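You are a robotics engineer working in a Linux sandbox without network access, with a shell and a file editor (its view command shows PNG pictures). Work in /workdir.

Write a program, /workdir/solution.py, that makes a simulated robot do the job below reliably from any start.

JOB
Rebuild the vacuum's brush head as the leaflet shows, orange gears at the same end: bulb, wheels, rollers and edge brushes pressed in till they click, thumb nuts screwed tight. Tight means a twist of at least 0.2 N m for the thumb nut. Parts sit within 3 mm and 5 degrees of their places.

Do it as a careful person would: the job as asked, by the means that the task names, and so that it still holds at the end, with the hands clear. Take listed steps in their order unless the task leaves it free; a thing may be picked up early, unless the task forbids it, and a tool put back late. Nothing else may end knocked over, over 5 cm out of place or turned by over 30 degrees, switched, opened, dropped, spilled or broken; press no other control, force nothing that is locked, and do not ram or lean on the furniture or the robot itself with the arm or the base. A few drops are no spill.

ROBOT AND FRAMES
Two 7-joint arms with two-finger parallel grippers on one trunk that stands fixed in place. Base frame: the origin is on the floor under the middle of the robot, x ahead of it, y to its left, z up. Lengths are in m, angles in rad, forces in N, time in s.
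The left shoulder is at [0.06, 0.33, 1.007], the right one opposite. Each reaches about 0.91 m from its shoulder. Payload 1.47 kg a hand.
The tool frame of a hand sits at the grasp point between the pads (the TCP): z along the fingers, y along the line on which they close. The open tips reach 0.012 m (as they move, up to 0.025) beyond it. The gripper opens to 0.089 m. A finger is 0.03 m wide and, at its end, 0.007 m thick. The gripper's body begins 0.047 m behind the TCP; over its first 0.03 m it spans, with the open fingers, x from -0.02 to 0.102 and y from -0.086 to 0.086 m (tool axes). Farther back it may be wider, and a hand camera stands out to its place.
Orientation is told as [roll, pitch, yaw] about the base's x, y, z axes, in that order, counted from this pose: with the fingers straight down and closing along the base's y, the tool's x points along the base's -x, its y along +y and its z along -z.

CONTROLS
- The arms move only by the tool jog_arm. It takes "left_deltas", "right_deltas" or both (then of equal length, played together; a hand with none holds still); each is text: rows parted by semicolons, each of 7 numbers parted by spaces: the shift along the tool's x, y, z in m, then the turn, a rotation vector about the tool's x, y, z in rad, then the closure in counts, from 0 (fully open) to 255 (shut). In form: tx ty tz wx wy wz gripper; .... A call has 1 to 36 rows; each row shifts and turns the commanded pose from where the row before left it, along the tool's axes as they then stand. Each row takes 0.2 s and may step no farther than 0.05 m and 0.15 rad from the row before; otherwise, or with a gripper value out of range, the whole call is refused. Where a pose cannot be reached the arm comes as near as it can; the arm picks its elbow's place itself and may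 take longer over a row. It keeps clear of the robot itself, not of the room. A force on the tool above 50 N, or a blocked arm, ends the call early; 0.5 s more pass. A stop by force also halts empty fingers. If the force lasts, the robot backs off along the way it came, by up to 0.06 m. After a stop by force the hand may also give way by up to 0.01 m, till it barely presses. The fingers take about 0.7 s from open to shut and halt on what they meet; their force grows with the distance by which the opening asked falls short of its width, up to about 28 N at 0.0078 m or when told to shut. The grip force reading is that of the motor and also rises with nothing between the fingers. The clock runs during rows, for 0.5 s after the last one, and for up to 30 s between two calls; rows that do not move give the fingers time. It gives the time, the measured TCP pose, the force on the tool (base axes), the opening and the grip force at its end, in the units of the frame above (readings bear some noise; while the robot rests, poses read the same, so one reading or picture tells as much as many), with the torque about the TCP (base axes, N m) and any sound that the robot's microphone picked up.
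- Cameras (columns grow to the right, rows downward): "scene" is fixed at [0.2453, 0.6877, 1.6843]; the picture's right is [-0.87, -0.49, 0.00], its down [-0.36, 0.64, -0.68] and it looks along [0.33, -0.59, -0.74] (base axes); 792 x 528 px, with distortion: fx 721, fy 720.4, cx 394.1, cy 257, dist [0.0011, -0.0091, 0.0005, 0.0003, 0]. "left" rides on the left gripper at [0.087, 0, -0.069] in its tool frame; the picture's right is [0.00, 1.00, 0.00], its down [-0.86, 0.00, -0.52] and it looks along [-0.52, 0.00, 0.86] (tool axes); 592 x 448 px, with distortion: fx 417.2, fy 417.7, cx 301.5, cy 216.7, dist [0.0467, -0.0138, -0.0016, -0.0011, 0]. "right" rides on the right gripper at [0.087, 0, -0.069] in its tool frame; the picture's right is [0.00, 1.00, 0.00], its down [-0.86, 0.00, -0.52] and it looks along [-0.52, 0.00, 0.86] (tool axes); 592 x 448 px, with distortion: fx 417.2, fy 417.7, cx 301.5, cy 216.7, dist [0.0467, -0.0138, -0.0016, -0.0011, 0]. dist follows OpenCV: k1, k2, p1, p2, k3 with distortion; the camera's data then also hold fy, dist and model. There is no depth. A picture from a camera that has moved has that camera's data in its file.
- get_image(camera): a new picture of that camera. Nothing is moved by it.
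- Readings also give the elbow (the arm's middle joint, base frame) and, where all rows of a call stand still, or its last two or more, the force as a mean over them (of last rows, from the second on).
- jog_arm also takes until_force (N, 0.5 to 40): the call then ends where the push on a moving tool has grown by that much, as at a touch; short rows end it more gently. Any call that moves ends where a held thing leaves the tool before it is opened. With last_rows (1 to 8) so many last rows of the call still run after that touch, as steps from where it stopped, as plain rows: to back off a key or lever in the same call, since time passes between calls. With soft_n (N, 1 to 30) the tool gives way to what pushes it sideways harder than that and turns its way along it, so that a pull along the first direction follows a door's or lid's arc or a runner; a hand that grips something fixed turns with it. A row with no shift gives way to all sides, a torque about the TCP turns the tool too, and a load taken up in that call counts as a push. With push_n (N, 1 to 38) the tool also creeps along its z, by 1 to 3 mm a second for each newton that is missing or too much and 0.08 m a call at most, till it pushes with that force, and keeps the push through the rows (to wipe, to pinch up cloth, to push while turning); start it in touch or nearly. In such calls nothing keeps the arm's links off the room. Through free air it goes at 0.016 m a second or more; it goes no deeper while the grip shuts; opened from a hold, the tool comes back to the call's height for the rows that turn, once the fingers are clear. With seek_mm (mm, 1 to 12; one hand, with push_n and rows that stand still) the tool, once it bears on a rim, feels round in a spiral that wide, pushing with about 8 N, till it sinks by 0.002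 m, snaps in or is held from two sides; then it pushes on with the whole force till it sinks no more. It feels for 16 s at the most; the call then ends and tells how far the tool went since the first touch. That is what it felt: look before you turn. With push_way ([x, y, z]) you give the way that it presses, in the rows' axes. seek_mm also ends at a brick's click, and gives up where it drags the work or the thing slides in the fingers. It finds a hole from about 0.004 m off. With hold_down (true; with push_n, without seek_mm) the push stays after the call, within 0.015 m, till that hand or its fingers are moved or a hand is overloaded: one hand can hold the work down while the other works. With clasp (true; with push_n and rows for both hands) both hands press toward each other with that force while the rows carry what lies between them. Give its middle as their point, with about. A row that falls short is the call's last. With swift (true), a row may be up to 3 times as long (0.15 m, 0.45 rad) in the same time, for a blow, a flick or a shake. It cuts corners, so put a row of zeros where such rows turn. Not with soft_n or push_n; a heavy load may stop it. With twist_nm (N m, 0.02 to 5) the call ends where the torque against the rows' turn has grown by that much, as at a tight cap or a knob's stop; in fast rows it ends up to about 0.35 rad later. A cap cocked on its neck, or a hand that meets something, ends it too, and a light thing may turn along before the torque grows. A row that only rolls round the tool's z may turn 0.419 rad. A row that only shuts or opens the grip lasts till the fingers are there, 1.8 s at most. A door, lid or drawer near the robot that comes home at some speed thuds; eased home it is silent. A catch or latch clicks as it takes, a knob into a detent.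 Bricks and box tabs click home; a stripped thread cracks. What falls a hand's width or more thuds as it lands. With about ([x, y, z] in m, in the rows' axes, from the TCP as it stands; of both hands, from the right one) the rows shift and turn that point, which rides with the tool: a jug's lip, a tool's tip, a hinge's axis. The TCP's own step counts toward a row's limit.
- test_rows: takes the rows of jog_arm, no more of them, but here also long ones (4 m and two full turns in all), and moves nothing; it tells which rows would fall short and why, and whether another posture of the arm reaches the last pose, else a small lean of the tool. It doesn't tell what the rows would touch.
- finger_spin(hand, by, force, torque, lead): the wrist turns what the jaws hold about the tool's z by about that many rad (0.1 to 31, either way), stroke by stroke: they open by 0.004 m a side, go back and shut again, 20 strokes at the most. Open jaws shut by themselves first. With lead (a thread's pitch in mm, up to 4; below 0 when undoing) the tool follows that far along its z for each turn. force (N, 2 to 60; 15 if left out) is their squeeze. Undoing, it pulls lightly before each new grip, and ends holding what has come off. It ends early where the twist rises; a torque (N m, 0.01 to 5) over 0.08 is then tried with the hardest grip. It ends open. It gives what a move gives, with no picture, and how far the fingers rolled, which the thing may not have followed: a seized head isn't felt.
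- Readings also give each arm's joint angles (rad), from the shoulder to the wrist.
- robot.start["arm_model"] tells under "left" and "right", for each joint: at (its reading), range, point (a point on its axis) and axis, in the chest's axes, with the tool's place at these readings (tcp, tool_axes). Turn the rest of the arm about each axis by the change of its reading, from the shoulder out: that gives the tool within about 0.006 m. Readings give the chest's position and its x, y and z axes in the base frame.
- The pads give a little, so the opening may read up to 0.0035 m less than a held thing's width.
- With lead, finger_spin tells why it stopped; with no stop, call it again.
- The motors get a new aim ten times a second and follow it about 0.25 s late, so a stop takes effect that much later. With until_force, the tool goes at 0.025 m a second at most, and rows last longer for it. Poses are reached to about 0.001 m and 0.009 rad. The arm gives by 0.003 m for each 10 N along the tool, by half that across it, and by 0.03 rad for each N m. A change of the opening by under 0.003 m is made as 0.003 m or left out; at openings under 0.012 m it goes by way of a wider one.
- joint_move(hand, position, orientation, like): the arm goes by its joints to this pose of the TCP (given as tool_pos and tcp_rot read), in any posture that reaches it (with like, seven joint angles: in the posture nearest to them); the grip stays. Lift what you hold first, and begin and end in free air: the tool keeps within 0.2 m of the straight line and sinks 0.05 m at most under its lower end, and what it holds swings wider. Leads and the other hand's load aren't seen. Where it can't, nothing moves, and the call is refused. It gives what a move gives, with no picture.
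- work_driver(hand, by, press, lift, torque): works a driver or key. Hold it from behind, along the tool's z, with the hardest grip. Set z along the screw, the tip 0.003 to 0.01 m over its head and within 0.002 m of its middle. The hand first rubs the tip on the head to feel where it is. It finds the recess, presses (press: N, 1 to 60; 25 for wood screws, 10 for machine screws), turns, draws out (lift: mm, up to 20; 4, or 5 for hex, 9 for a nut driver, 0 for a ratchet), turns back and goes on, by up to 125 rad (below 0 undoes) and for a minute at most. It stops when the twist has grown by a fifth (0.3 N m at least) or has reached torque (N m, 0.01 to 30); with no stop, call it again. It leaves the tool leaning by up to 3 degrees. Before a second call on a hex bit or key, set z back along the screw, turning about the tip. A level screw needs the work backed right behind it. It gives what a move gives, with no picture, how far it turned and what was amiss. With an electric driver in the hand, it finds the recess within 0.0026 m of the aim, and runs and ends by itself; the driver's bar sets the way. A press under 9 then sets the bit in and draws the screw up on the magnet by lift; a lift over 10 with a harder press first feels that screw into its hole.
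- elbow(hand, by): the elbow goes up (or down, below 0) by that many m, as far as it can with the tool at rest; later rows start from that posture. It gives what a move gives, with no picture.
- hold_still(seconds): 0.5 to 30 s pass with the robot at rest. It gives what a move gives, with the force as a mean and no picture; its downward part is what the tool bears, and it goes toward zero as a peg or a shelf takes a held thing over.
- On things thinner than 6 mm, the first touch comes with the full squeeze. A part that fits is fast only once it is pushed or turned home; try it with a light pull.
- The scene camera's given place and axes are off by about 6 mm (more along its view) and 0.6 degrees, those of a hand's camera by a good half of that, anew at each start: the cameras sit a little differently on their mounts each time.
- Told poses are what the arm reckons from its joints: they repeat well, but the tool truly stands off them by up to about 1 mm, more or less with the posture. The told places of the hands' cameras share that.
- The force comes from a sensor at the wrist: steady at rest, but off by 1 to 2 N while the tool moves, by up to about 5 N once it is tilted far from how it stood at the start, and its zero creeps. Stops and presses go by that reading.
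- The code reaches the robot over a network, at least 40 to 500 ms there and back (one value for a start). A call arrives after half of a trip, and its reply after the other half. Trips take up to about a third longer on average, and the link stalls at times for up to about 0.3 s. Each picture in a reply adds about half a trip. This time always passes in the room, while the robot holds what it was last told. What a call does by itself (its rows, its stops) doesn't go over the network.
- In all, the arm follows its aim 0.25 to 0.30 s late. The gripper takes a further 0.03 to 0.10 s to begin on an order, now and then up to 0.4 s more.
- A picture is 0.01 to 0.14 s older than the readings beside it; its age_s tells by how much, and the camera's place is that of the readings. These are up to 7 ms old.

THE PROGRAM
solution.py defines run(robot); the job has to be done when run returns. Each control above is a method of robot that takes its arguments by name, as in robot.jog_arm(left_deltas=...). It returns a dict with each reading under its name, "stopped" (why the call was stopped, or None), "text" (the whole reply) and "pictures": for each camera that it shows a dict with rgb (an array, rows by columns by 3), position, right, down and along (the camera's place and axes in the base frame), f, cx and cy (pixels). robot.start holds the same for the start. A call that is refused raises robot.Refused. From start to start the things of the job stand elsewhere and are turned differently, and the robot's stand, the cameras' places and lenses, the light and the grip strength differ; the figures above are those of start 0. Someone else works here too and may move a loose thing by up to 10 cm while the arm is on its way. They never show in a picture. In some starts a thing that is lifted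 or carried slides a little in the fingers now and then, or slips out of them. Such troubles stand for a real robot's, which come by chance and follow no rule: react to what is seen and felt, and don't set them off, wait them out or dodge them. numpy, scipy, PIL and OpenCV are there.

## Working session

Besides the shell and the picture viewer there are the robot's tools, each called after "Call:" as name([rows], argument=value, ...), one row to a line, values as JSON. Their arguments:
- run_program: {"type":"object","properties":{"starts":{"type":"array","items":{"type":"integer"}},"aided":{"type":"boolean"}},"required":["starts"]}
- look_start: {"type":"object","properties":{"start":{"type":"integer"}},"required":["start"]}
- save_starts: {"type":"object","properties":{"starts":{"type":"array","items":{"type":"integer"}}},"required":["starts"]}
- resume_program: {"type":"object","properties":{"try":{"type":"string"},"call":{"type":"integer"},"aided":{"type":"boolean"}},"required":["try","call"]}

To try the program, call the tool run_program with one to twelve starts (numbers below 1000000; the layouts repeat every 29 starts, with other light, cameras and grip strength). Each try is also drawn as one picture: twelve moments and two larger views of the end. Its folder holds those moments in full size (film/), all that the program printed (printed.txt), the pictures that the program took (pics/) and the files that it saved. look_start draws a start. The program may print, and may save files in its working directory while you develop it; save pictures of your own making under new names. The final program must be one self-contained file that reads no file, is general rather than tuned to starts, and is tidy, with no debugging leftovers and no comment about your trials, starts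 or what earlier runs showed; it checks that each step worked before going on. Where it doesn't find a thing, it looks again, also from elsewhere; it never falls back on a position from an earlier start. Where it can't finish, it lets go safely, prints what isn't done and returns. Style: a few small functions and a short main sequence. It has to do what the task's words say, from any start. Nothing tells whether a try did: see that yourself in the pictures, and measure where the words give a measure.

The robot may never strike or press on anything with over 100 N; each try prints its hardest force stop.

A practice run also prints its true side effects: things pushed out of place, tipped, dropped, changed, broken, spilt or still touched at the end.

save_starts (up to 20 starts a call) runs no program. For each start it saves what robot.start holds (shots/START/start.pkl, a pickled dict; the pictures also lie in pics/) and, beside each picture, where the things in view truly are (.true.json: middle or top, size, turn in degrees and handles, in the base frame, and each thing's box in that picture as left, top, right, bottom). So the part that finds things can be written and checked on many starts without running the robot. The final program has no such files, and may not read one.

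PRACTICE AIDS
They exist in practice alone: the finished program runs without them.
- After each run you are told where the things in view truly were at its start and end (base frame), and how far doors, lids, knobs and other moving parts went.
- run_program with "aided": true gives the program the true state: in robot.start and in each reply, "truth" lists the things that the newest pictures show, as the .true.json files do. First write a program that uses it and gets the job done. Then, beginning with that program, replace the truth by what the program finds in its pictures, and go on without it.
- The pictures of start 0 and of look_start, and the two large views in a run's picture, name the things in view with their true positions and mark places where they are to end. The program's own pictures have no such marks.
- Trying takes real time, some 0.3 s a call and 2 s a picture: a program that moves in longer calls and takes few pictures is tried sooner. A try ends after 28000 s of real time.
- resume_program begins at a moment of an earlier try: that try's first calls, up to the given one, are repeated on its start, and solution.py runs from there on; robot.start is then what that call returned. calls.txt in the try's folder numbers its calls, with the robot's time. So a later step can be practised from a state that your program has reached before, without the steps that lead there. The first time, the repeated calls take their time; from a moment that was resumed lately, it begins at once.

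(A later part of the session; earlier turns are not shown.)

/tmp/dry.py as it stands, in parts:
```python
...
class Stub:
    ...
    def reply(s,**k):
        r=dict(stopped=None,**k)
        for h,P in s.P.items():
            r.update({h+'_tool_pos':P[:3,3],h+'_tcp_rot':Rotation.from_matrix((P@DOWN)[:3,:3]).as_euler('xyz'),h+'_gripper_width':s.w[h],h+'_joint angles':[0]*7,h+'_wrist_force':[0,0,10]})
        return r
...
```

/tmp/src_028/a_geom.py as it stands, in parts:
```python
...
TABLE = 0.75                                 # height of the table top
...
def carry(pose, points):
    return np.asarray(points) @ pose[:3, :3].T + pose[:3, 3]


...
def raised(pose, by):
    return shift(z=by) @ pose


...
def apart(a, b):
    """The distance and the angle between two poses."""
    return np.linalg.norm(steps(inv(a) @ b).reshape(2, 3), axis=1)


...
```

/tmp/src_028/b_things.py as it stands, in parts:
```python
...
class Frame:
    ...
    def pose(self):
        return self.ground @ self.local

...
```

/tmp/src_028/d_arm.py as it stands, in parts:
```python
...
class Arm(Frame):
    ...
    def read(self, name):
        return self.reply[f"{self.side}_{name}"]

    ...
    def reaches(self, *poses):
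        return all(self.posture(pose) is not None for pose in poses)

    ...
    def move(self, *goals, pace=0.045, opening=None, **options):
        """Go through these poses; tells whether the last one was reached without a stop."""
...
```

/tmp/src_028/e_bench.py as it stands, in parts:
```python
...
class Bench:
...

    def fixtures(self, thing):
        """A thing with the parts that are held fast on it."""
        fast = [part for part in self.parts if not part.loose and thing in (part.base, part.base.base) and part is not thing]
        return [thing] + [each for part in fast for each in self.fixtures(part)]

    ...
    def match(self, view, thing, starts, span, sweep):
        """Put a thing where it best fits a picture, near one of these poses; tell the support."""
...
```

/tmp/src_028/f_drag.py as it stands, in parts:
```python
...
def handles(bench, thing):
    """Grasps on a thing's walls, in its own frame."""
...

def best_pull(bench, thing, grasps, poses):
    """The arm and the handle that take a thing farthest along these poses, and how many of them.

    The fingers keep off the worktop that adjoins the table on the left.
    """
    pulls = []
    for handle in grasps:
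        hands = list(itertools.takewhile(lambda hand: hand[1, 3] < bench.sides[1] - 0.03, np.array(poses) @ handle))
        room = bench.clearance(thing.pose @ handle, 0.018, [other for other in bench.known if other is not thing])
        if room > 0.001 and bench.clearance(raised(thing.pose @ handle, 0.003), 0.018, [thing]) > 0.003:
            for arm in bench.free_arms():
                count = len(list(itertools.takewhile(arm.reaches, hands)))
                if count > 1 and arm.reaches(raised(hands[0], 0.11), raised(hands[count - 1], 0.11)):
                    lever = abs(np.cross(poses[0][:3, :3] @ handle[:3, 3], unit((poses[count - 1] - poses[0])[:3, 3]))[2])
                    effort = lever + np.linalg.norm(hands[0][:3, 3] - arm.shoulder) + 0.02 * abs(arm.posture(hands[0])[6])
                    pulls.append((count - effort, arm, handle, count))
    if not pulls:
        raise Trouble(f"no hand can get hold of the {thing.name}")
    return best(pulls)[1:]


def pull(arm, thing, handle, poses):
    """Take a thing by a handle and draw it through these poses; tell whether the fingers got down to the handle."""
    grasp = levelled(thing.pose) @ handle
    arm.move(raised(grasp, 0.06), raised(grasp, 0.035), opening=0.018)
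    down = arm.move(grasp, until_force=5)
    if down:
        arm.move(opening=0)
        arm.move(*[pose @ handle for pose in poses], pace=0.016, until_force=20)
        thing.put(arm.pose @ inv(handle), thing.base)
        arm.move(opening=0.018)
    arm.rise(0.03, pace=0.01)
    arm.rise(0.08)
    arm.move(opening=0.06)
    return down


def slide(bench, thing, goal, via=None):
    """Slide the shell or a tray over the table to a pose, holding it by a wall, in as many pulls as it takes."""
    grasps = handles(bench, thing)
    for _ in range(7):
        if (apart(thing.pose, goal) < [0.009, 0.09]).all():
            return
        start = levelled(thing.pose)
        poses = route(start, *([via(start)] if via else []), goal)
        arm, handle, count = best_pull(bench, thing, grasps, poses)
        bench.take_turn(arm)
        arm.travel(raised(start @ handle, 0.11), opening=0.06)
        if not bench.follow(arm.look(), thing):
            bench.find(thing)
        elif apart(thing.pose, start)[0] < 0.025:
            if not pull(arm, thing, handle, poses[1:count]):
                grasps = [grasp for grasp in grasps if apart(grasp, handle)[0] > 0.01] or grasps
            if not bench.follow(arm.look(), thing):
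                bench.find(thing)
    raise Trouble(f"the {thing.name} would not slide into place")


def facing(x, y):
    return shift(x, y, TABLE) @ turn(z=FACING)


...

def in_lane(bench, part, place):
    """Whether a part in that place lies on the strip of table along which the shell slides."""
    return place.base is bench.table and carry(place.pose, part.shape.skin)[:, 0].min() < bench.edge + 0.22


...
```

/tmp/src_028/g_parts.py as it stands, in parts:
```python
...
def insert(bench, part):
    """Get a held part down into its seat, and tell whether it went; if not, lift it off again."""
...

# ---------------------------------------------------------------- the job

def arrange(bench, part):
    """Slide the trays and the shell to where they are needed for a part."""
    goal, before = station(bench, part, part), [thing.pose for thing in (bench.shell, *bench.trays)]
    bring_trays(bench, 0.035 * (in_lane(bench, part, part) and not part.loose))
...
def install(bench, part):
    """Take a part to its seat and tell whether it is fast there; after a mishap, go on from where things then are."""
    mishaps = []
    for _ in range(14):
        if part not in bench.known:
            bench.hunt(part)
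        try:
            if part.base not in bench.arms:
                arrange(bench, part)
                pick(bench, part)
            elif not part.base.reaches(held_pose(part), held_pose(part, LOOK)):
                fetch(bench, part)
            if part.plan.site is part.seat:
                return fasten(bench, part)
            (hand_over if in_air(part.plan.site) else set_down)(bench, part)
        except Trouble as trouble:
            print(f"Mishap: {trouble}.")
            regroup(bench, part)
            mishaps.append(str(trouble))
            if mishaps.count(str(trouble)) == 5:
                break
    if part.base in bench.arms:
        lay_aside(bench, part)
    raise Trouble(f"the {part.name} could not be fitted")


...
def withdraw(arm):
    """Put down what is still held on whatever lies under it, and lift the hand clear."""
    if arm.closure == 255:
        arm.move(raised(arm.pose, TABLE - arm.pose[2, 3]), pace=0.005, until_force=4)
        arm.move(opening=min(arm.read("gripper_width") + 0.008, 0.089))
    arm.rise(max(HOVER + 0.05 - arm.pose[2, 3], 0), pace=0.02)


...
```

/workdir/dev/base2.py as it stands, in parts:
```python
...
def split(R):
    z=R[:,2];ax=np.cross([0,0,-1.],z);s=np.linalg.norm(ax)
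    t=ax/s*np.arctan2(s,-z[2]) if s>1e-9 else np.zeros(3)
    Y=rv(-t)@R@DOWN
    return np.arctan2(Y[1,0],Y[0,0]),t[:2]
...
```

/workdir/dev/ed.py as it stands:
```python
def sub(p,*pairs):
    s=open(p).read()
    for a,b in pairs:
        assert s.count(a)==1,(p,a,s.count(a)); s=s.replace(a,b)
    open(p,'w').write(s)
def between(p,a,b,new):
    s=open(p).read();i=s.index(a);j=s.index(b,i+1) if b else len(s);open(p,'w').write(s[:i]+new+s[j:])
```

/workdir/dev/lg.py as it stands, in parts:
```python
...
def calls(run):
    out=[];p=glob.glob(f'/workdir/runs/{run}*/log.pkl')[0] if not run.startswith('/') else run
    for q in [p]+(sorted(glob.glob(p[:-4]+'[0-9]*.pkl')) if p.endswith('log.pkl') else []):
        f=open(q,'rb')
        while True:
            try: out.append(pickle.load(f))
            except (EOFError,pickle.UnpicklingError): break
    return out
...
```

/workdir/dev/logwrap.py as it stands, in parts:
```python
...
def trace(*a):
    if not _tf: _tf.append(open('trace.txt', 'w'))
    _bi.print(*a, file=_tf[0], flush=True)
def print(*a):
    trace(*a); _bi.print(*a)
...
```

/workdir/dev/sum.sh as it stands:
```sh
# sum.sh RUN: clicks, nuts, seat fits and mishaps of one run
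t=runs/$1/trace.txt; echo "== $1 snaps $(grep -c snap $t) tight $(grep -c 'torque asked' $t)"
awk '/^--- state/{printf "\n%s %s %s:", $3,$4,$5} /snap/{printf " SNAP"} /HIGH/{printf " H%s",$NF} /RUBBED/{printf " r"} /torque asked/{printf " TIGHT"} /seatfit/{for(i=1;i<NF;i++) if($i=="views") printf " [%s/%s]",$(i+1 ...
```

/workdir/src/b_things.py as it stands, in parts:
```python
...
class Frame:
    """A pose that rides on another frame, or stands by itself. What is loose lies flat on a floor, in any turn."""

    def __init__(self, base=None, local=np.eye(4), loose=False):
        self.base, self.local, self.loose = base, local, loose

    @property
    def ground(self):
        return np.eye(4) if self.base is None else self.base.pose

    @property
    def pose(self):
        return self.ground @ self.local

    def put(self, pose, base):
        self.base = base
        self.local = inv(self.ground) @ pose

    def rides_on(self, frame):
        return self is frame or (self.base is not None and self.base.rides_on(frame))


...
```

```bash
cd /workdir; grep "#204 \|#205 " runs/028_start421/trace.txt | cut -c1-400; python3 - <<'E'
import sys;sys.path.insert(0,'dev')
from lg import *
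C=calls('/workdir/runs/028_start421/log.pkl')
print(C[204][1]); print(C[204][2]['text'][:1500])
E
grep -h "thud\|left the\|leaves\|slipped out" runs/02[2-8]_*/trace.txt runs/018*/trace.txt | grep -v Mishap | cut -c1-260 | head -60; python3 dev/lg.py 3 0.8 028_start421:199,209,211,213,241,247 && echo ok
```

```text
  #204 t439 jog_a L  [484.5, 63.1, 127.3] [-0.1, 0.0, 89.7] F [0.4, 0.5, 1.4] T [-0.07, 0.04, 0.02] w0.0 f24 q3 0.64 row 27 (left hand): the held thing left the tool; the commanded pose i 
  #205 t440 jog_a L  [484.5, 62.9, 127.3] [-0.1, 0.0, 89.7] F [0.3, 0.7, 1.6] T [-0.09, 0.04, 0.01] w8.0 f0 q3 0.64  [('heard', 'thud, thud')]
{'left_deltas': '0.000176 -0.000048 -0.022690 -0.000000 -0.000000 0.000000 255;0.000176 -0.000048 -0.022690 -0.000000 -0.000000 0.000000 255;0.000176 -0.000048 -0.022690 -0.000000 -0.000000 0.000000 255;-0.011114 -0.008931 0.000013 -0.000208 -0.000054 0.136398 255;-0.012225 -0.007336 0.000012 -0.000214 -0.000025 0.136398 255;-0.013109 -0.005606 0.000011 -0.000215 0.000005 0.136398 255;-0.013749 -0.003772 0.000010 -0.000213 0.000034 0.136398 255;-0.014134 -0.001867 0.000009 -0.000206 0.000062 0.136398 255;-0.014257 0.000072 0.000008 -0.000196 0.000090 0.136398 255;-0.014115 0.002010 0.000007 -0.000182 0.000116 0.136398 255;-0.013710 0.003911 0.000006 -0.000164 0.000139 0.136398 255;-0.013051 0.005739 0.000005 -0.000144 0.000160 0.136398 255;-0.012150 0.007460 0.000004 -0.000121 0.000178 0.136398 255;-0.011022 0.009043 0.000003 -0.000095 0.000193 0.136398 255;-0.009690 0.010458 0.000002 -0.000068 0.000204 0.136398 255;-0.008178 0.011678 0.000001 -0.000040 0.000212 0.136398 255;-0.006514 0.012682 -0.000000 -0.000011 0.000215 0.136398 255;-0.004730 0.013450 -0.000002 0.000019 0.000214 0.136398 255;-0.002857 0.013968 -0.000003 0.000048 0.000210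 0.136398 255;-0.000931 0.014227 -0.000004 0.000076 0.000201 0.136398 255;0.001012 0.014221 -0.000005 0.000102 0.000189 0.136398 255;0.002937 0.013951 -0.000006 0.000127 0.000174 0.136398 255;0.004806 0.013423 -0.000007 0.000150 0.000155 0.136398 255;0.006587 0.012644 -0.000008 0.000169 0.000133 0.136398 255;0.008245 0.011631 -0.000009 0.000186 0.000109 0.136398 255;0.009750 0.010402 -0.000010 0.000199 0.000082 0.136398 255;0.000008 0.000012 0.017785 -0.000000 0.000000 -0.000000 255'}
t: 438.8
left_tool_pos: [0.4845, 0.0631, 0.8773]
left_tcp_rot: [-0.002, 0.0, 1.565]
left_wrist_force: [0.4, 0.5, 1.4]
left_ft_torque: [-0.07, 0.04, 0.02]
left_gripper_width: 0.0
left_finger_force: 23.6
left_joint angles: [-0.045, 0.257, 0.641, 2.051, -0.199, 0.892, -0.871]
left_elbow: [0.177, 0.3038, 1.28]
right_tool_pos: [0.4199, -0.4196, 0.9798]
right_tcp_rot: [-0.002, 0.002, 3.14]
right_wrist_force: [0.4, 0.2, 0.0]
right_ft_torque: [-0.03, 0.09, -0.01]
right_gripper_width: 0.0593
right_finger_force: 0.1
right_joint angles: [-0.262, -0.34, 0.014, 2.347, 0.007, 1.134, -0.25]
right_elbow: [0.0129, -0.3171, 1.301]
left joints allow a turn about the tool's z of: [2.618, -4.014]
chest position: [0.0001, -0.0001, 1.0071]
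chest axes: [[1.0, 0.0, 0.0], [0.0, 1.0, 0.0], [0.0, 0.0, 1.0]]
stopped in row 27 (left hand): the held thing left the tool; the commanded pose is now the measured one
  #263 t596 jog_a L  [603.3, 31.8, 148.8] [0.1, 0.0, 47.6] F [0.4, 0.0, -0.3] T [0.0, 0.06, -0.01] w0.0 f22 q3 0.48 row 19 (left hand): the held thing left the tool; the commanded pose i 
  #438 t1088 jog_a R  [736.9, -418.2, 64.9] [0.7, -0.2, -89.6] F [0.0, -0.6, -0.1] T [0.1, -0.03, -0.02] w0.0 f23  row 5 (right hand): the held thing left the tool; the commanded pose i 
  #459 t1184 jog_a R  [737.4, -419.1, 67.8] [0.3, -0.1, -90.0] F [0.1, -0.9, -0.3] T [0.14, -0.01, -0.01] w0.0 f23  row 5 (right hand): the held thing left the tool; the commanded pose i 
  #469 t1155 jog_a L  [582.1, 275.4, 135.4] [-0.3, -0.1, 179.7] F [-1.4, -0.1, -0.3] T [0.04, -0.24, 0.01] w18.5 f0  row 3 (left hand): the held thing left the tool; the commanded pose is 
  #576 t1336 jog_a L  [582.9, 275.1, 140.9] [-0.2, -0.2, 179.9] F [-1.7, -0.3, -1.1] T [0.09, -0.28, 0.02] w17.9 f0  row 4 (left hand): the held thing left the tool; the commanded pose is 
  #650 t1461 jog_a L  [581.7, 276.4, 139.9] [-0.1, 0.1, 180.0] F [-1.5, -0.1, -0.4] T [0.03, -0.25, 0.01] w17.9 f0  row 4 (left hand): the held thing left the tool; the commanded pose is 
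  #680 t1512 jog_a L  [583.0, 261.0, 71.0] [1.2, 0.5, 179.5] F [-1.9, 0.4, 0.5] T [-0.02, -0.31, 0.01] w18.5 f0  row 2 (left hand): the held thing left the tool; the commanded pose is 
  #701 t1546 jog_a L  [582.8, 276.2, 140.2] [-0.2, 0.1, 179.8] F [-1.8, -0.1, -0.2] T [0.04, -0.29, 0.0] w18.5 f0  row 4 (left hand): the held thing left the tool; the commanded pose is 
  #764 t1652 jog_a L  [582.6, 275.8, 134.5] [-0.2, -0.1, -179.9] F [-2.0, -0.4, -0.1] T [0.08, -0.33, 0.0] w18.5 f0  row 3 (left hand): the held thing left the tool; the commanded pose is 
  #785 t1686 jog_a L  [581.4, 276.3, 133.9] [-0.2, 0.0, 179.6] F [-1.6, -0.8, 0.1] T [0.15, -0.26, 0.0] w17.9 f0  row 3 (left hand): the held thing left the tool; the commanded pose is 
  #123 t297 jog_a L  [493.3, 63.1, 118.9] [0.3, -0.2, 148.3] F [0.4, 0.0, -0.1] T [-0.01, 0.07, 0.0] w88.7 f0 q3 0.51  [('heard', 'thud, thud, thud, thud'), ('stops so far', '2, the hardest at 54 N')]
  #524 t1698 jog_a L  [566.6, -8.2, 151.7] [-0.3, 0.0, -96.6] F [-0.2, -0.2, -0.1] T [0.05, 0.01, 0.0] w0.0 f21  row 16 (left hand): the held thing left the tool; the commanded pose i [('heard', 'thud'), ('stops so far', '2, the hardest at 54 N')]
  #1344 t4472 jog_a L  [516.5, -153.1, 34.5] [-0.2, 0.0, 179.7] F [-0.7, 0.8, -0.2] T [-0.06, -0.11, -0.05] w50.4 f0   [('heard', 'thud'), ('stops so far', '2, the hardest at 54 N')]
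  #1427 t4792 jog_a L  [601.1, 420.6, 229.6] [0.1, 0.0, 179.7] F [-0.7, 1.0, -0.2] T [-0.1, -0.14, -0.04] w0.0 f23  row 24 (left hand): the held thing left the tool; the commanded pose i [('heard', 'thud'), ('stops so far', '2, the hardest at 54 N')]
  #126 t305 jog_a L {'until_force': 6} [577.4, -40.1, 104.2] [-0.1, -0.1, -90.2] F [-0.1, -0.2, 0.1] T [0.03, -0.01, 0.0] w0.0 f22  row 1 (left hand): the held thing left the tool; the commanded pose is 
  #223 t875 jog_a L  [579.1, 7.7, 145.2] [0.0, 0.0, -111.3] F [-0.7, 0.6, 0.3] T [-0.11, -0.1, -0.01] w42.0 f0   [('heard', 'thud')]
  #349 t1209 jog_a R  [564.2, -118.1, 144.5] [9.7, 13.9, -107.6] F [0.4, 1.2, -0.1] T [-0.15, 0.02, -0.06] w0.0 f20 q3 0.55 row 10 (right hand): the held thing left the tool; the commanded pose  [('heard', 'thud')]
  #452 t1133 jog_a L  [655.0, 156.6, 144.7] [-0.1, 0.1, -90.1] F [0.4, -0.3, -0.3] T [0.01, 0.07, 0.02] w18.1 f0   [('heard', 'thud')]
  #118 t356 jog_a R  [634.3, -235.4, 148.5] [0.2, 0.1, -105.0] F [0.3, -0.3, -0.3] T [0.04, 0.03, 0.01] w37.6 f0   [('heard', 'thud')]
  #216 t814 jog_a R  [578.1, -349.1, 146.8] [-0.2, 0.1, -90.5] F [0.6, -0.1, 0.1] T [0.03, 0.09, 0.01] w28.4 f0   [('heard', 'thud')]
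  #264 t927 jog_a R  [554.4, 7.7, 149.7] [-0.1, 0.0, 89.3] F [0.6, -0.3, 0.3] T [0.06, 0.08, 0.0] w28.4 f0   [('heard', 'thud, thud')]
  #369 t1222 jog_a R  [632.5, -68.2, 158.5] [-0.1, 0.2, -90.9] F [0.3, -0.4, 0.4] T [0.08, 0.05, 0.0] w15.8 f0 q3 0.63  [('heard', 'thud')]
  #465 t1548 jog_a R  [579.7, -282.1, 152.7] [-0.1, 0.0, -119.4] F [0.8, -0.9, 0.8] T [0.14, 0.1, 0.0] w41.3 f0   [('heard', 'thud')]
  #516 t1434 jog_a R  [566.5, -375.3, 145.6] [0.2, 0.1, 123.3] F [0.3, -0.6, 0.5] T [0.09, 0.05, -0.02] w38.2 f0   [('heard', 'thud')]
  #197 t469 jog_a L  [716.4, 238.9, 144.3] [0.0, 0.3, -90.7] F [-0.1, 0.0, 0.0] T [0.02, 0.03, 0.01] w0.0 f22  row 7 (left hand): the held thing left the tool; the commanded pose is [('heard', 'thud')]
  #204 t439 jog_a L  [484.5, 63.1, 127.3] [-0.1, 0.0, 89.7] F [0.4, 0.5, 1.4] T [-0.07, 0.04, 0.02] w0.0 f24 q3 0.64 row 27 (left hand): the held thing left the tool; the commanded pose i 
  #205 t440 jog_a L  [484.5, 62.9, 127.3] [-0.1, 0.0, 89.7] F [0.3, 0.7, 1.6] T [-0.09, 0.04, 0.01] w8.0 f0 q3 0.64  [('heard', 'thud, thud')]
  #366 t932 jog_a R  [419.3, -419.7, 229.0] [0.1, 0.0, 179.6] F [-0.1, -0.1, -6.9] T [0.14, 0.1, -0.08] w16.0 f28   [('heard', 'thud')]
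  #367 t936 jog_a L  [620.6, 49.8, 428.4] [-0.3, 33.3, 179.9] F [-0.2, -0.3, -1.2] T [0.01, -0.11, -0.02] w88.8 f0 q3 0.83  [('heard', 'thud')]
  #375 t982 jog_a R  [585.7, -158.9, 173.3] [0.2, -0.1, -48.3] F [-0.6, 0.1, 0.6] T [-0.01, -0.08, 0.02] w0.0 f20  row 18 (right hand): the held thing left the tool; the commanded pose  
  #406 t1133 jog_a L  [531.8, 295.5, 192.1] [0.1, 0.2, 180.0] F [0.2, 0.3, 0.3] T [-0.05, 0.01, 0.01] w0.0 f22  row 6 (left hand): the held thing left the tool; the commanded pose is [('heard', 'thud')]
  #298 t1007 jog_a L  [728.9, 271.1, 144.5] [-0.2, 0.1, -91.3] F [2.0, -0.7, -0.5] T [0.11, 0.34, 0.02] w0.0 f23  row 4 (left hand): the held thing left the tool; the commanded pose is 
ok
```

```bash
cd /workdir; head -5 runs/028_start406/calls.txt | cut -c1-200; python3 - <<'E'
import glob,re
out=[]
for f in sorted(glob.glob('/workdir/runs/02[4-8]_start*/trace.txt')):
    t=0;last=None
    for l in open(f):
        m=re.match(r'  #\d+ t(\d+)',l)
        if m:t=int(m[1])
        if l.startswith('--- state'):
            if last: out.append((t-last[0],f.split('/')[3],last[1]))
            last=(t,l[10:].strip())
print(sorted(out)[::-1][:14])
E
for s in 406 414 418 419 423 425 426; do bash dev/sum.sh 028_start$s | cut -c1-110 | grep -v ": H-\?[0-9.]* \[[0-9./]*\] \[[0-9./]*\]$" ; grep "real" runs/028_start$s/trace.txt | tail -1; done
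```

```text
1 4.5 s joint_move
2 8.0 s joint_move
3 10.7 s jog_arm
4 11.0 s get_image
5 13.8 s jog_arm
[(552, '026_start299', '77 dropped'), (464, '026_start299', '392 dropped'), (432, '026_start302', '453 dropped'), (407, '026_start299', '224 dropped'), (376, '026_start302', '603 idler gear'), (363, '026_start299', '498 dropped'), (352, '024_start297', '348 thumb nut'), (335, '026_start302', '77 dropped'), (331, '026_start309', '450 thumb nut'), (309, '026_start303', '370 dropped'), (290, '027_start417', '329 thumb nut'), (276, '024_start304', '375 thumb nut'), (274, '024_start304', '331 thumb nut'), (272, '026_start303', '265 dropped')]
== 028_start406 snaps 7 tight 2

88 bulb : H7.4 r H1.0 [0.68/0.8] [0.58/4.3] SNAP
138 bearing block: H12.7 r H0.1 [0.56/0.5] [0.57/0.6]
241 rear wheel: H0.6 [0.35/1.0] [0.32/2.7] SNAP
267 rear wheel: SNAP H1.2
313 thumb nut: H5.7 TIGHT
330 thumb nut: H4.4 TIGHT
347 front roller: SNAP H-0.1
361 front roller: H10.6 SNAP r H0.4
378 squeegee : H7.1 r H0.7 [0.54/0.3] [0.55/0.3]
401 edge brush: H1.5 [0.61/0.5] [0.68/4.7] SNAP
427 edge brush: spare H0.7 hunt spare H1.6 H3.1 r H3.2 r H2.8 [0.64/0.8] [0.65/3.3] SNAP
503 trays :
  #539 pic right  real 4417
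== 028_start414 snaps 7 tight 2

88 bulb : H7.5 r H0.4 [0.73/0.7] [0.74/0.6] SNAP
139 bearing block: H13.0 r H1.2 [0.60/0.5] [0.61/1.3]
242 rear wheel: H0.4 [0.46/0.9] [0.46/0.9] SNAP
267 rear wheel: H0.3 [0.54/1.1] [0.53/1.1] SNAP
292 sole plate: H14.0 r H0.7 [0.66/1.2] [0.66/1.2]
327 thumb nut: H5.8 TIGHT
344 thumb nut: H4.9 TIGHT
361 front roller: SNAP H0.2
375 front roller: H-0.2 [0.62/1.1] [0.61/1.2] SNAP
404 squeegee : H8.5 r H-0.2 [0.57/0.6] [0.57/1.4]
427 edge brush: H6.4 r H1.7 [0.75/0.8] [0.77/2.1] SNAP
456 edge brush: spare H1.4 H4.6 r H2.1 [0.62/0.4] [0.66/2.9] SNAP
502 trays :
  #538 pic right  real 4358
== 028_start418 snaps 7 tight 2

101 bulb : H1.0 [0.75/0.5] [0.67/4.5] SNAP
128 idler gear: H20.0 r H0.6 [0.57/1.4] [0.58/1.4]
211 lens : H40.0 r H-0.1 [0.53/0.9] [0.45/1.0]
254 rear wheel: H0.9 [0.49/0.6] [0.49/0.7] SNAP
280 rear wheel: H0.4 [0.57/0.8] [0.56/0.8] SNAP
339 thumb nut: H4.8 TIGHT
356 thumb nut: spare H0.5 H9.4 r H5.4 TIGHT
390 front roller: H1.0 [0.57/1.1] [0.56/1.1] SNAP
416 front roller: H0.3 [0.51/1.4] [0.53/1.4] SNAP
474 edge brush: H4.1 r H1.7 [0.69/1.2] [0.71/2.7] SNAP
503 edge brush: H4.3 r H1.9 [0.60/0.9] [0.51/5.1] SNAP
533 trays :
  #568 pic right  real 4667
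== 028_start419 snaps 7 tight 2

89 bulb : H0.4 [0.80/1.0] [0.80/0.8] SNAP
203 lens : H39.2 r H-0.6 [0.49/1.2] [0.00/3.1]
246 rear wheel: H1.7 [0.53/0.7] [0.53/0.7] SNAP
273 rear wheel: H0.5 [0.57/0.6] [0.56/0.6] SNAP
298 sole plate: H15.6 r H1.7 [0.63/1.2] [0.63/1.2]
333 thumb nut: H4.9 TIGHT
350 thumb nut: H5.2 TIGHT
367 front roller: H-0.6 [0.57/1.5] [0.56/1.5] SNAP
411 front roller: H0.6 [0.54/1.6] [0.54/1.7] SNAP
437 squeegee : H9.1 r H0.3 [0.59/1.1] [0.59/1.5]
460 edge brush: H4.5 r H1.8 [0.63/0.4] [0.53/4.5] SNAP
490 edge brush: H4.9 r H2.8 [0.67/0.5] [0.69/4.5] SNAP
519 trays :
  #536 pic left  real 4385
== 028_start423 snaps 7 tight 2

89 bulb : H7.5 r H0.8 [0.80/0.3] [0.67/4.6] SNAP
140 bearing block: H13.1 r H-0.4 [0.60/0.6] [0.60/0.5]
243 rear wheel: H3.9 r H4.0 SNAP r H3.9
263 rear wheel: H1.2 [0.59/0.5] [0.58/0.5] SNAP
289 sole plate: H3.3 r H3.3 r H3.2 r H3.1 [0.62/0.9] [0.61/0.9]
330 thumb nut: H5.0 TIGHT
347 thumb nut: H4.5 TIGHT
364 front roller: H12.9 r H12.7 r H12.8 r H13.4 H-0.1 H1.0 [0.56/1.6] [0.60/1.7] SNAP
410 front roller: H0.4 [0.58/1.0] [0.59/1.0] SNAP
456 squeegee : H8.5 r H0.3 [0.55/0.8] [0.54/2.1]
479 edge brush: H6.8 r H3.5 r H3.5 r H3.3 [0.63/0.9] [0.71/1.9] SNAP
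515 edge brush: spare H2.6 hunt spare H-0.0 H1.4 [0.60/0.8] [0.59/2.6] SNAP
584 trays :
  #619 pic right  real 5558
== 028_start425 snaps 7 tight 2

89 bulb : H7.3 r H1.1 [0.72/1.1] [0.61/5.0] SNAP
240 rear wheel: H1.9 [0.49/1.1] [0.49/1.4] SNAP
267 rear wheel: H0.2 [0.52/1.0] [0.52/0.8] SNAP
326 thumb nut: H7.0 TIGHT
343 thumb nut: H4.8 TIGHT
360 front roller: H0.5 [0.56/1.3] [0.55/1.2] SNAP
396 front roller: H-0.2 [0.51/1.3] [0.51/1.3] SNAP
443 edge brush: H2.0 [0.66/1.0] [0.59/5.9] SNAP
471 edge brush: H4.2 r H1.0 [0.60/0.7] [0.57/6.0] SNAP
500 trays :
  #535 pic right  real 4321
== 028_start426 snaps 7 tight 2

33 circuit board: H4.1 r H4.2 r H2.7 [0.47/0.8] [0.48/2.8]
96 bulb : H7.9 r H0.9 [0.79/0.5] [0.69/4.3] SNAP
125 idler gear: H3.1 r H3.0 [0.57/1.0] [0.57/0.9]
148 bearing block: H12.7 r H0.5 [0.58/0.5] [0.58/1.4]
251 rear wheel: H0.0 [0.48/1.2] [0.48/2.1] SNAP
277 rear wheel: H0.0 [0.59/0.6] [0.59/0.7] SNAP
302 sole plate: H14.6 r H1.1 [0.64/0.4] [0.64/0.4]
337 thumb nut: H9.5 r H5.7 TIGHT
357 thumb nut: H8.8 r H5.0 TIGHT
377 front roller: H0.5 [0.54/1.4] [0.55/1.5] SNAP
402 front roller: H2.1 [0.52/1.1] [0.50/1.0] SNAP
427 squeegee : H8.6 r H0.3 [0.58/0.5] [0.59/3.0]
450 edge brush: H1.3 [0.76/0.7] [0.49/4.1] SNAP
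476 edge brush: spare H-0.4 H2.2 [0.58/1.5] [0.60/2.9] SNAP
518 trays :
  #553 pic right  real 4541
```

View /workdir/runs/028_start418/film.png

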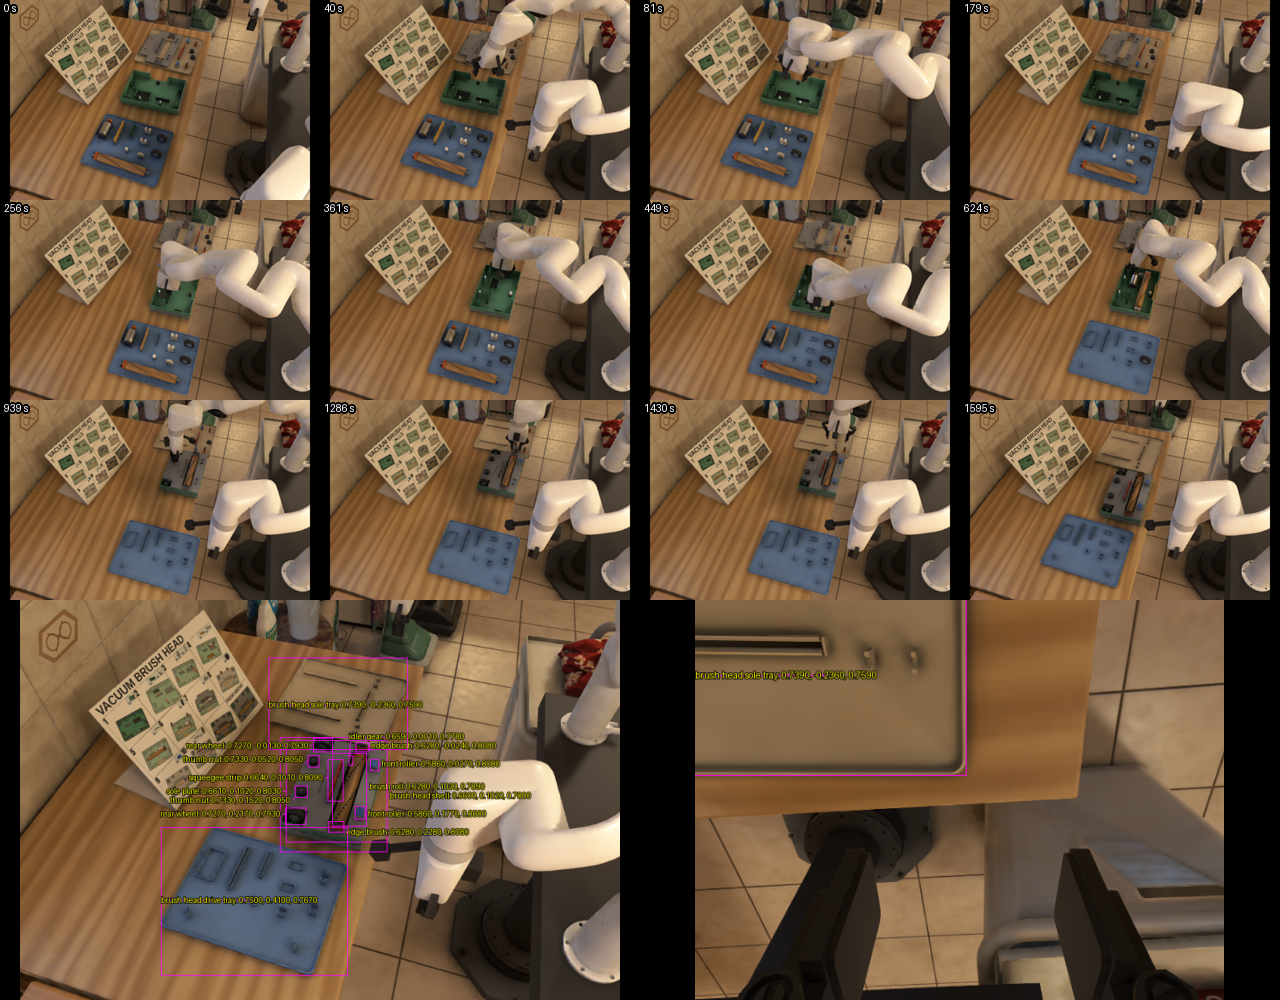

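```bash
cd /workdir; export OMP_NUM_THREADS=1; python3 - <<'E'
import sys;sys.path.insert(0,'dev')
from ed import *
between('src/f_drag.py','def in_lane',None,'''def lane(bench, part):
    """How far out the shell stands for a part: back from the table's edge, as far as the reach to the seat allows."""
    if part.name in ("sole plate", "thumb nut"):
        return max(0.58, bench.edge + 0.083)
    out = {"lens": 0.69, "brush roll": 0.69, "rear wheel": 0.58}.get(part.name, 0.665 if part.seat.base is bench.plate else 0.63)
    return max(out, bench.edge + 0.097)


def in_lane(bench, part, place):
    """Whether a part in that place lies on the strip of table along which the shell slides."""
    return place.base is bench.table and carry(place.pose, part.shape.skin)[:, 0].min() < lane(bench, part) + 0.123


def station(bench, part, place):
    """Where the shell should stand, so that one arm reaches both a part's seat and its place, with room round that."""
    y = 0.06 if part in bench.parts[:bench.parts.index(bench.plate)] else -0.07
    if in_lane(bench, part, place):
        span, berth = carry(place.pose, part.shape.skin)[:, 1], 0.155 if place.loose else 0.19
        y = min(y, span.min() - berth) if place.pose[1, 3] > bench.shell.pose[1, 3] else max(y, span.max() + berth)
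    return facing(lane(bench, part), np.clip(y, -0.07, 0.07))
''')
sub('src/f_drag.py',
('def best_pull(bench, thing, grasps, poses):\n    """The arm and the handle that take a thing farthest along these poses, and how many of them.\n\n    The fingers keep off the worktop that adjoins the table on the left.',
 'def best_pull(bench, thing, poses, misses):\n    """The arm and the handle that take a thing farthest along these poses, and how many of them.\n\n    Handles that were missed come last. The fingers keep off the worktop that adjoins the table on the left.'),
("    for handle in grasps:\n","    for handle in handles(bench, thing):\n"),
('''                count = len(list(itertools.takewhile(arm.reaches, hands)))
                if count > 1 and arm.reaches(raised(hands[0], 0.11), raised(hands[count - 1], 0.11)):
''','''                count = len(list(itertools.takewhile(lambda hand: arm.reaches(hand, raised(hand, 0.11)), hands)))
                if count > 1:
'''),
("pulls.append((count - effort, arm, handle, count))","pulls.append((count - effort - 100 * sum(apart(handle, miss)[0] < 0.01 for miss in misses), arm, handle, count))"),
("down = arm.move(grasp, until_force=5)\n","down = arm.move(grasp, until_force=5) or apart(arm.pose, grasp)[0] < 0.003\n"),
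("    grasps = handles(bench, thing)\n    for _ in range(7):","    misses = []\n    for _ in range(9):"),
("best_pull(bench, thing, grasps, poses)\n        bench","best_pull(bench, thing, poses, misses)\n        bench"),
("                grasps = [grasp for grasp in grasps if apart(grasp, handle)[0] > 0.01] or grasps\n","                misses.append(handle)\n"),
("        arm.move(*[pose @ handle for pose in poses], pace=0.016, until_force=20)\n","        arm.move(*[raised(pose @ handle, max((arm.pose - grasp)[2, 3], 0)) for pose in poses], pace=0.016, until_force=20)\n"))
sub('src/g_parts.py',
("    if arm.closure == 255:\n        arm.move(raised(arm.pose, TABLE","    if arm.closure == 255 and arm.read(\"gripper_width\") > 0.001:\n        arm.move(raised(arm.pose, TABLE"),
("    mishaps = []\n    for _ in range(14):\n","    mishaps, began = [], bench.time\n    for _ in range(14):\n"),
("            if mishaps.count(str(trouble)) == 5:\n","            if mishaps.count(str(trouble)) == 5 or bench.time > began + PATIENCE:\n"),
("# ---------------------------------------------------------------- the job\n","# ---------------------------------------------------------------- the job\n\nPATIENCE = 1000              # seconds after which a part that keeps making trouble is given up\n\n"))
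sub('src/e_bench.py',("    def fixtures(self, thing):\n",'''    @property
    def time(self):
        return max(arm.reply["t"] for arm in self.arms)

    def fixtures(self, thing):
'''))
E
sed -n '/^def pull/,/^def facing/p' src/f_drag.py; grep -n "the job" -A8 src/g_parts.py | tail -12; sed -i 's/r=dict(stopped=None,\*\*k)/r=dict(stopped=None,t=0,**k)/' /tmp/dry.py
timeout 250 python3 /tmp/nom.py > /tmp/nom_new.txt; diff /tmp/nom_old.txt /tmp/nom_new.txt
```

```text
def pull(arm, thing, handle, poses):
    """Take a thing by a handle and draw it through these poses; tell whether the fingers got down to the handle."""
    grasp = levelled(thing.pose) @ handle
    arm.move(raised(grasp, 0.06), raised(grasp, 0.035), opening=0.018)
    down = arm.move(grasp, until_force=5) or apart(arm.pose, grasp)[0] < 0.003
    if down:
        arm.move(opening=0)
        arm.move(*[raised(pose @ handle, max((arm.pose - grasp)[2, 3], 0)) for pose in poses], pace=0.016, until_force=20)
        thing.put(arm.pose @ inv(handle), thing.base)
        arm.move(opening=0.018)
    arm.rise(0.03, pace=0.01)
    arm.rise(0.08)
    arm.move(opening=0.06)
    return down


def slide(bench, thing, goal, via=None):
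    """Slide the shell or a tray over the table to a pose, holding it by a wall, in as many pulls as it takes."""
    misses = []
    for _ in range(9):
        if (apart(thing.pose, goal) < [0.009, 0.09]).all():
            return
        start = levelled(thing.pose)
        poses = route(start, *([via(start)] if via else []), goal)
        arm, handle, count = best_pull(bench, thing, poses, misses)
        bench.take_turn(arm)
        arm.travel(raised(start @ handle, 0.11), opening=0.06)
        if not bench.follow(arm.look(), thing):
            bench.find(thing)
        elif apart(thing.pose, start)[0] < 0.025:
            if not pull(arm, thing, handle, poses[1:count]):
                misses.append(handle)
            if not bench.follow(arm.look(), thing):
                bench.find(thing)
    raise Trouble(f"the {thing.name} would not slide into place")


def facing(x, y):
497:# ---------------------------------------------------------------- the job
498-
499-PATIENCE = 1000              # seconds after which a part that keeps making trouble is given up
500-
501-
502-def arrange(bench, part):
503-    """Slide the trays and the shell to where they are needed for a part."""
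504-    goal, before = station(bench, part, part), [thing.pose for thing in (bench.shell, *bench.trays)]
505-    bring_trays(bench, 0.035 * (in_lane(bench, part, part) and not part.loose))
18c18
< 024_start297 edge brush other r Y (1, (0, 0, 0)) 0>0 [0.04 0.04] yaw 82
---
> 024_start297 edge brush other r Y (0, (0, 0, 3)) 10>65 [0.04 0.04] yaw 82
54c54
< 024_start304 edge brush other r Y (1, (0, 0, 0)) 0>0 [0.04 0.04] yaw 101
---
> 024_start304 edge brush other r Y (0, (0, 0, 3)) 10>65 [0.04 0.04] yaw 100
```

```bash
cd /workdir; ls; wc -l src/*; cat dev/build.sh; ls /tmp/*.py /tmp/src_* -d
```

```text
dev
pics
runs
shots
solution.py
src
start0
view
  235 src/a_geom.py
  153 src/b_things.py
  232 src/c_view.py
  143 src/d_arm.py
  322 src/e_bench.py
  135 src/f_drag.py
  593 src/g_parts.py
 1813 total
#!/bin/bash
# build.sh [extra files...]: dev build of solution.py with call logging;  build.sh final: the plain one
cd /workdir
if [ "$1" = final ]; then cat src/*.py > solution.py; else cat src/*.py dev/tr.py "$@" dev/logwrap.py > solution.py; fi
python3 -c "import ast;ast.parse(open('/workdir/solution.py').read())" && wc -l solution.py
/tmp/all.py
/tmp/b1.py
/tmp/c1.py
/tmp/cal.py
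/tmp/dry.py
/tmp/e1.py
/tmp/e2.py
/tmp/e3.py
/tmp/e4.py
/tmp/e5.py
/tmp/e6.py
/tmp/e9.py
/tmp/g1.py
/tmp/gw.py
/tmp/h1.py
/tmp/h2.py
/tmp/h3.py
/tmp/h4.py
/tmp/h5.py
/tmp/h6.py
/tmp/hu.py
/tmp/le.py
/tmp/le2.py
/tmp/mh.py
/tmp/mh2.py
/tmp/mk.py
/tmp/n1.py
/tmp/n2.py
/tmp/nom.py
/tmp/p1.py
/tmp/p2.py
/tmp/p3.py
/tmp/p4.py
/tmp/p5.py
/tmp/p6.py
/tmp/prof.py
/tmp/q1.py
/tmp/q2.py
/tmp/q3.py
/tmp/q4.py
/tmp/q5.py
/tmp/r1.py
/tmp/r2.py
/tmp/src_024
/tmp/src_025
/tmp/src_026
/tmp/src_027
/tmp/src_028
/tmp/src_ctx11a
/tmp/src_ctx3
/tmp/src_ctx5a
/tmp/src_ctx6a
/tmp/src_ctx7a
/tmp/src_ctx8a
/tmp/src_ctx9a
/tmp/st.py
/tmp/sv.py
/tmp/sv2.py
/tmp/sv3.py
/tmp/sv4.py
/tmp/t1.py
/tmp/t10.py
/tmp/t11.py
/tmp/t12.py
/tmp/t13.py
/tmp/t14.py
/tmp/t15.py
/tmp/t16.py
/tmp/t17.py
/tmp/t2.py
/tmp/t3.py
/tmp/t4.py
/tmp/t5.py
/tmp/t6.py
/tmp/t7.py
/tmp/t8.py
/tmp/t8b.py
/tmp/t9.py
/tmp/tb.py
/tmp/tt.py
/tmp/v1.py
/tmp/v2.py
/tmp/v3.py
/tmp/z.py
```

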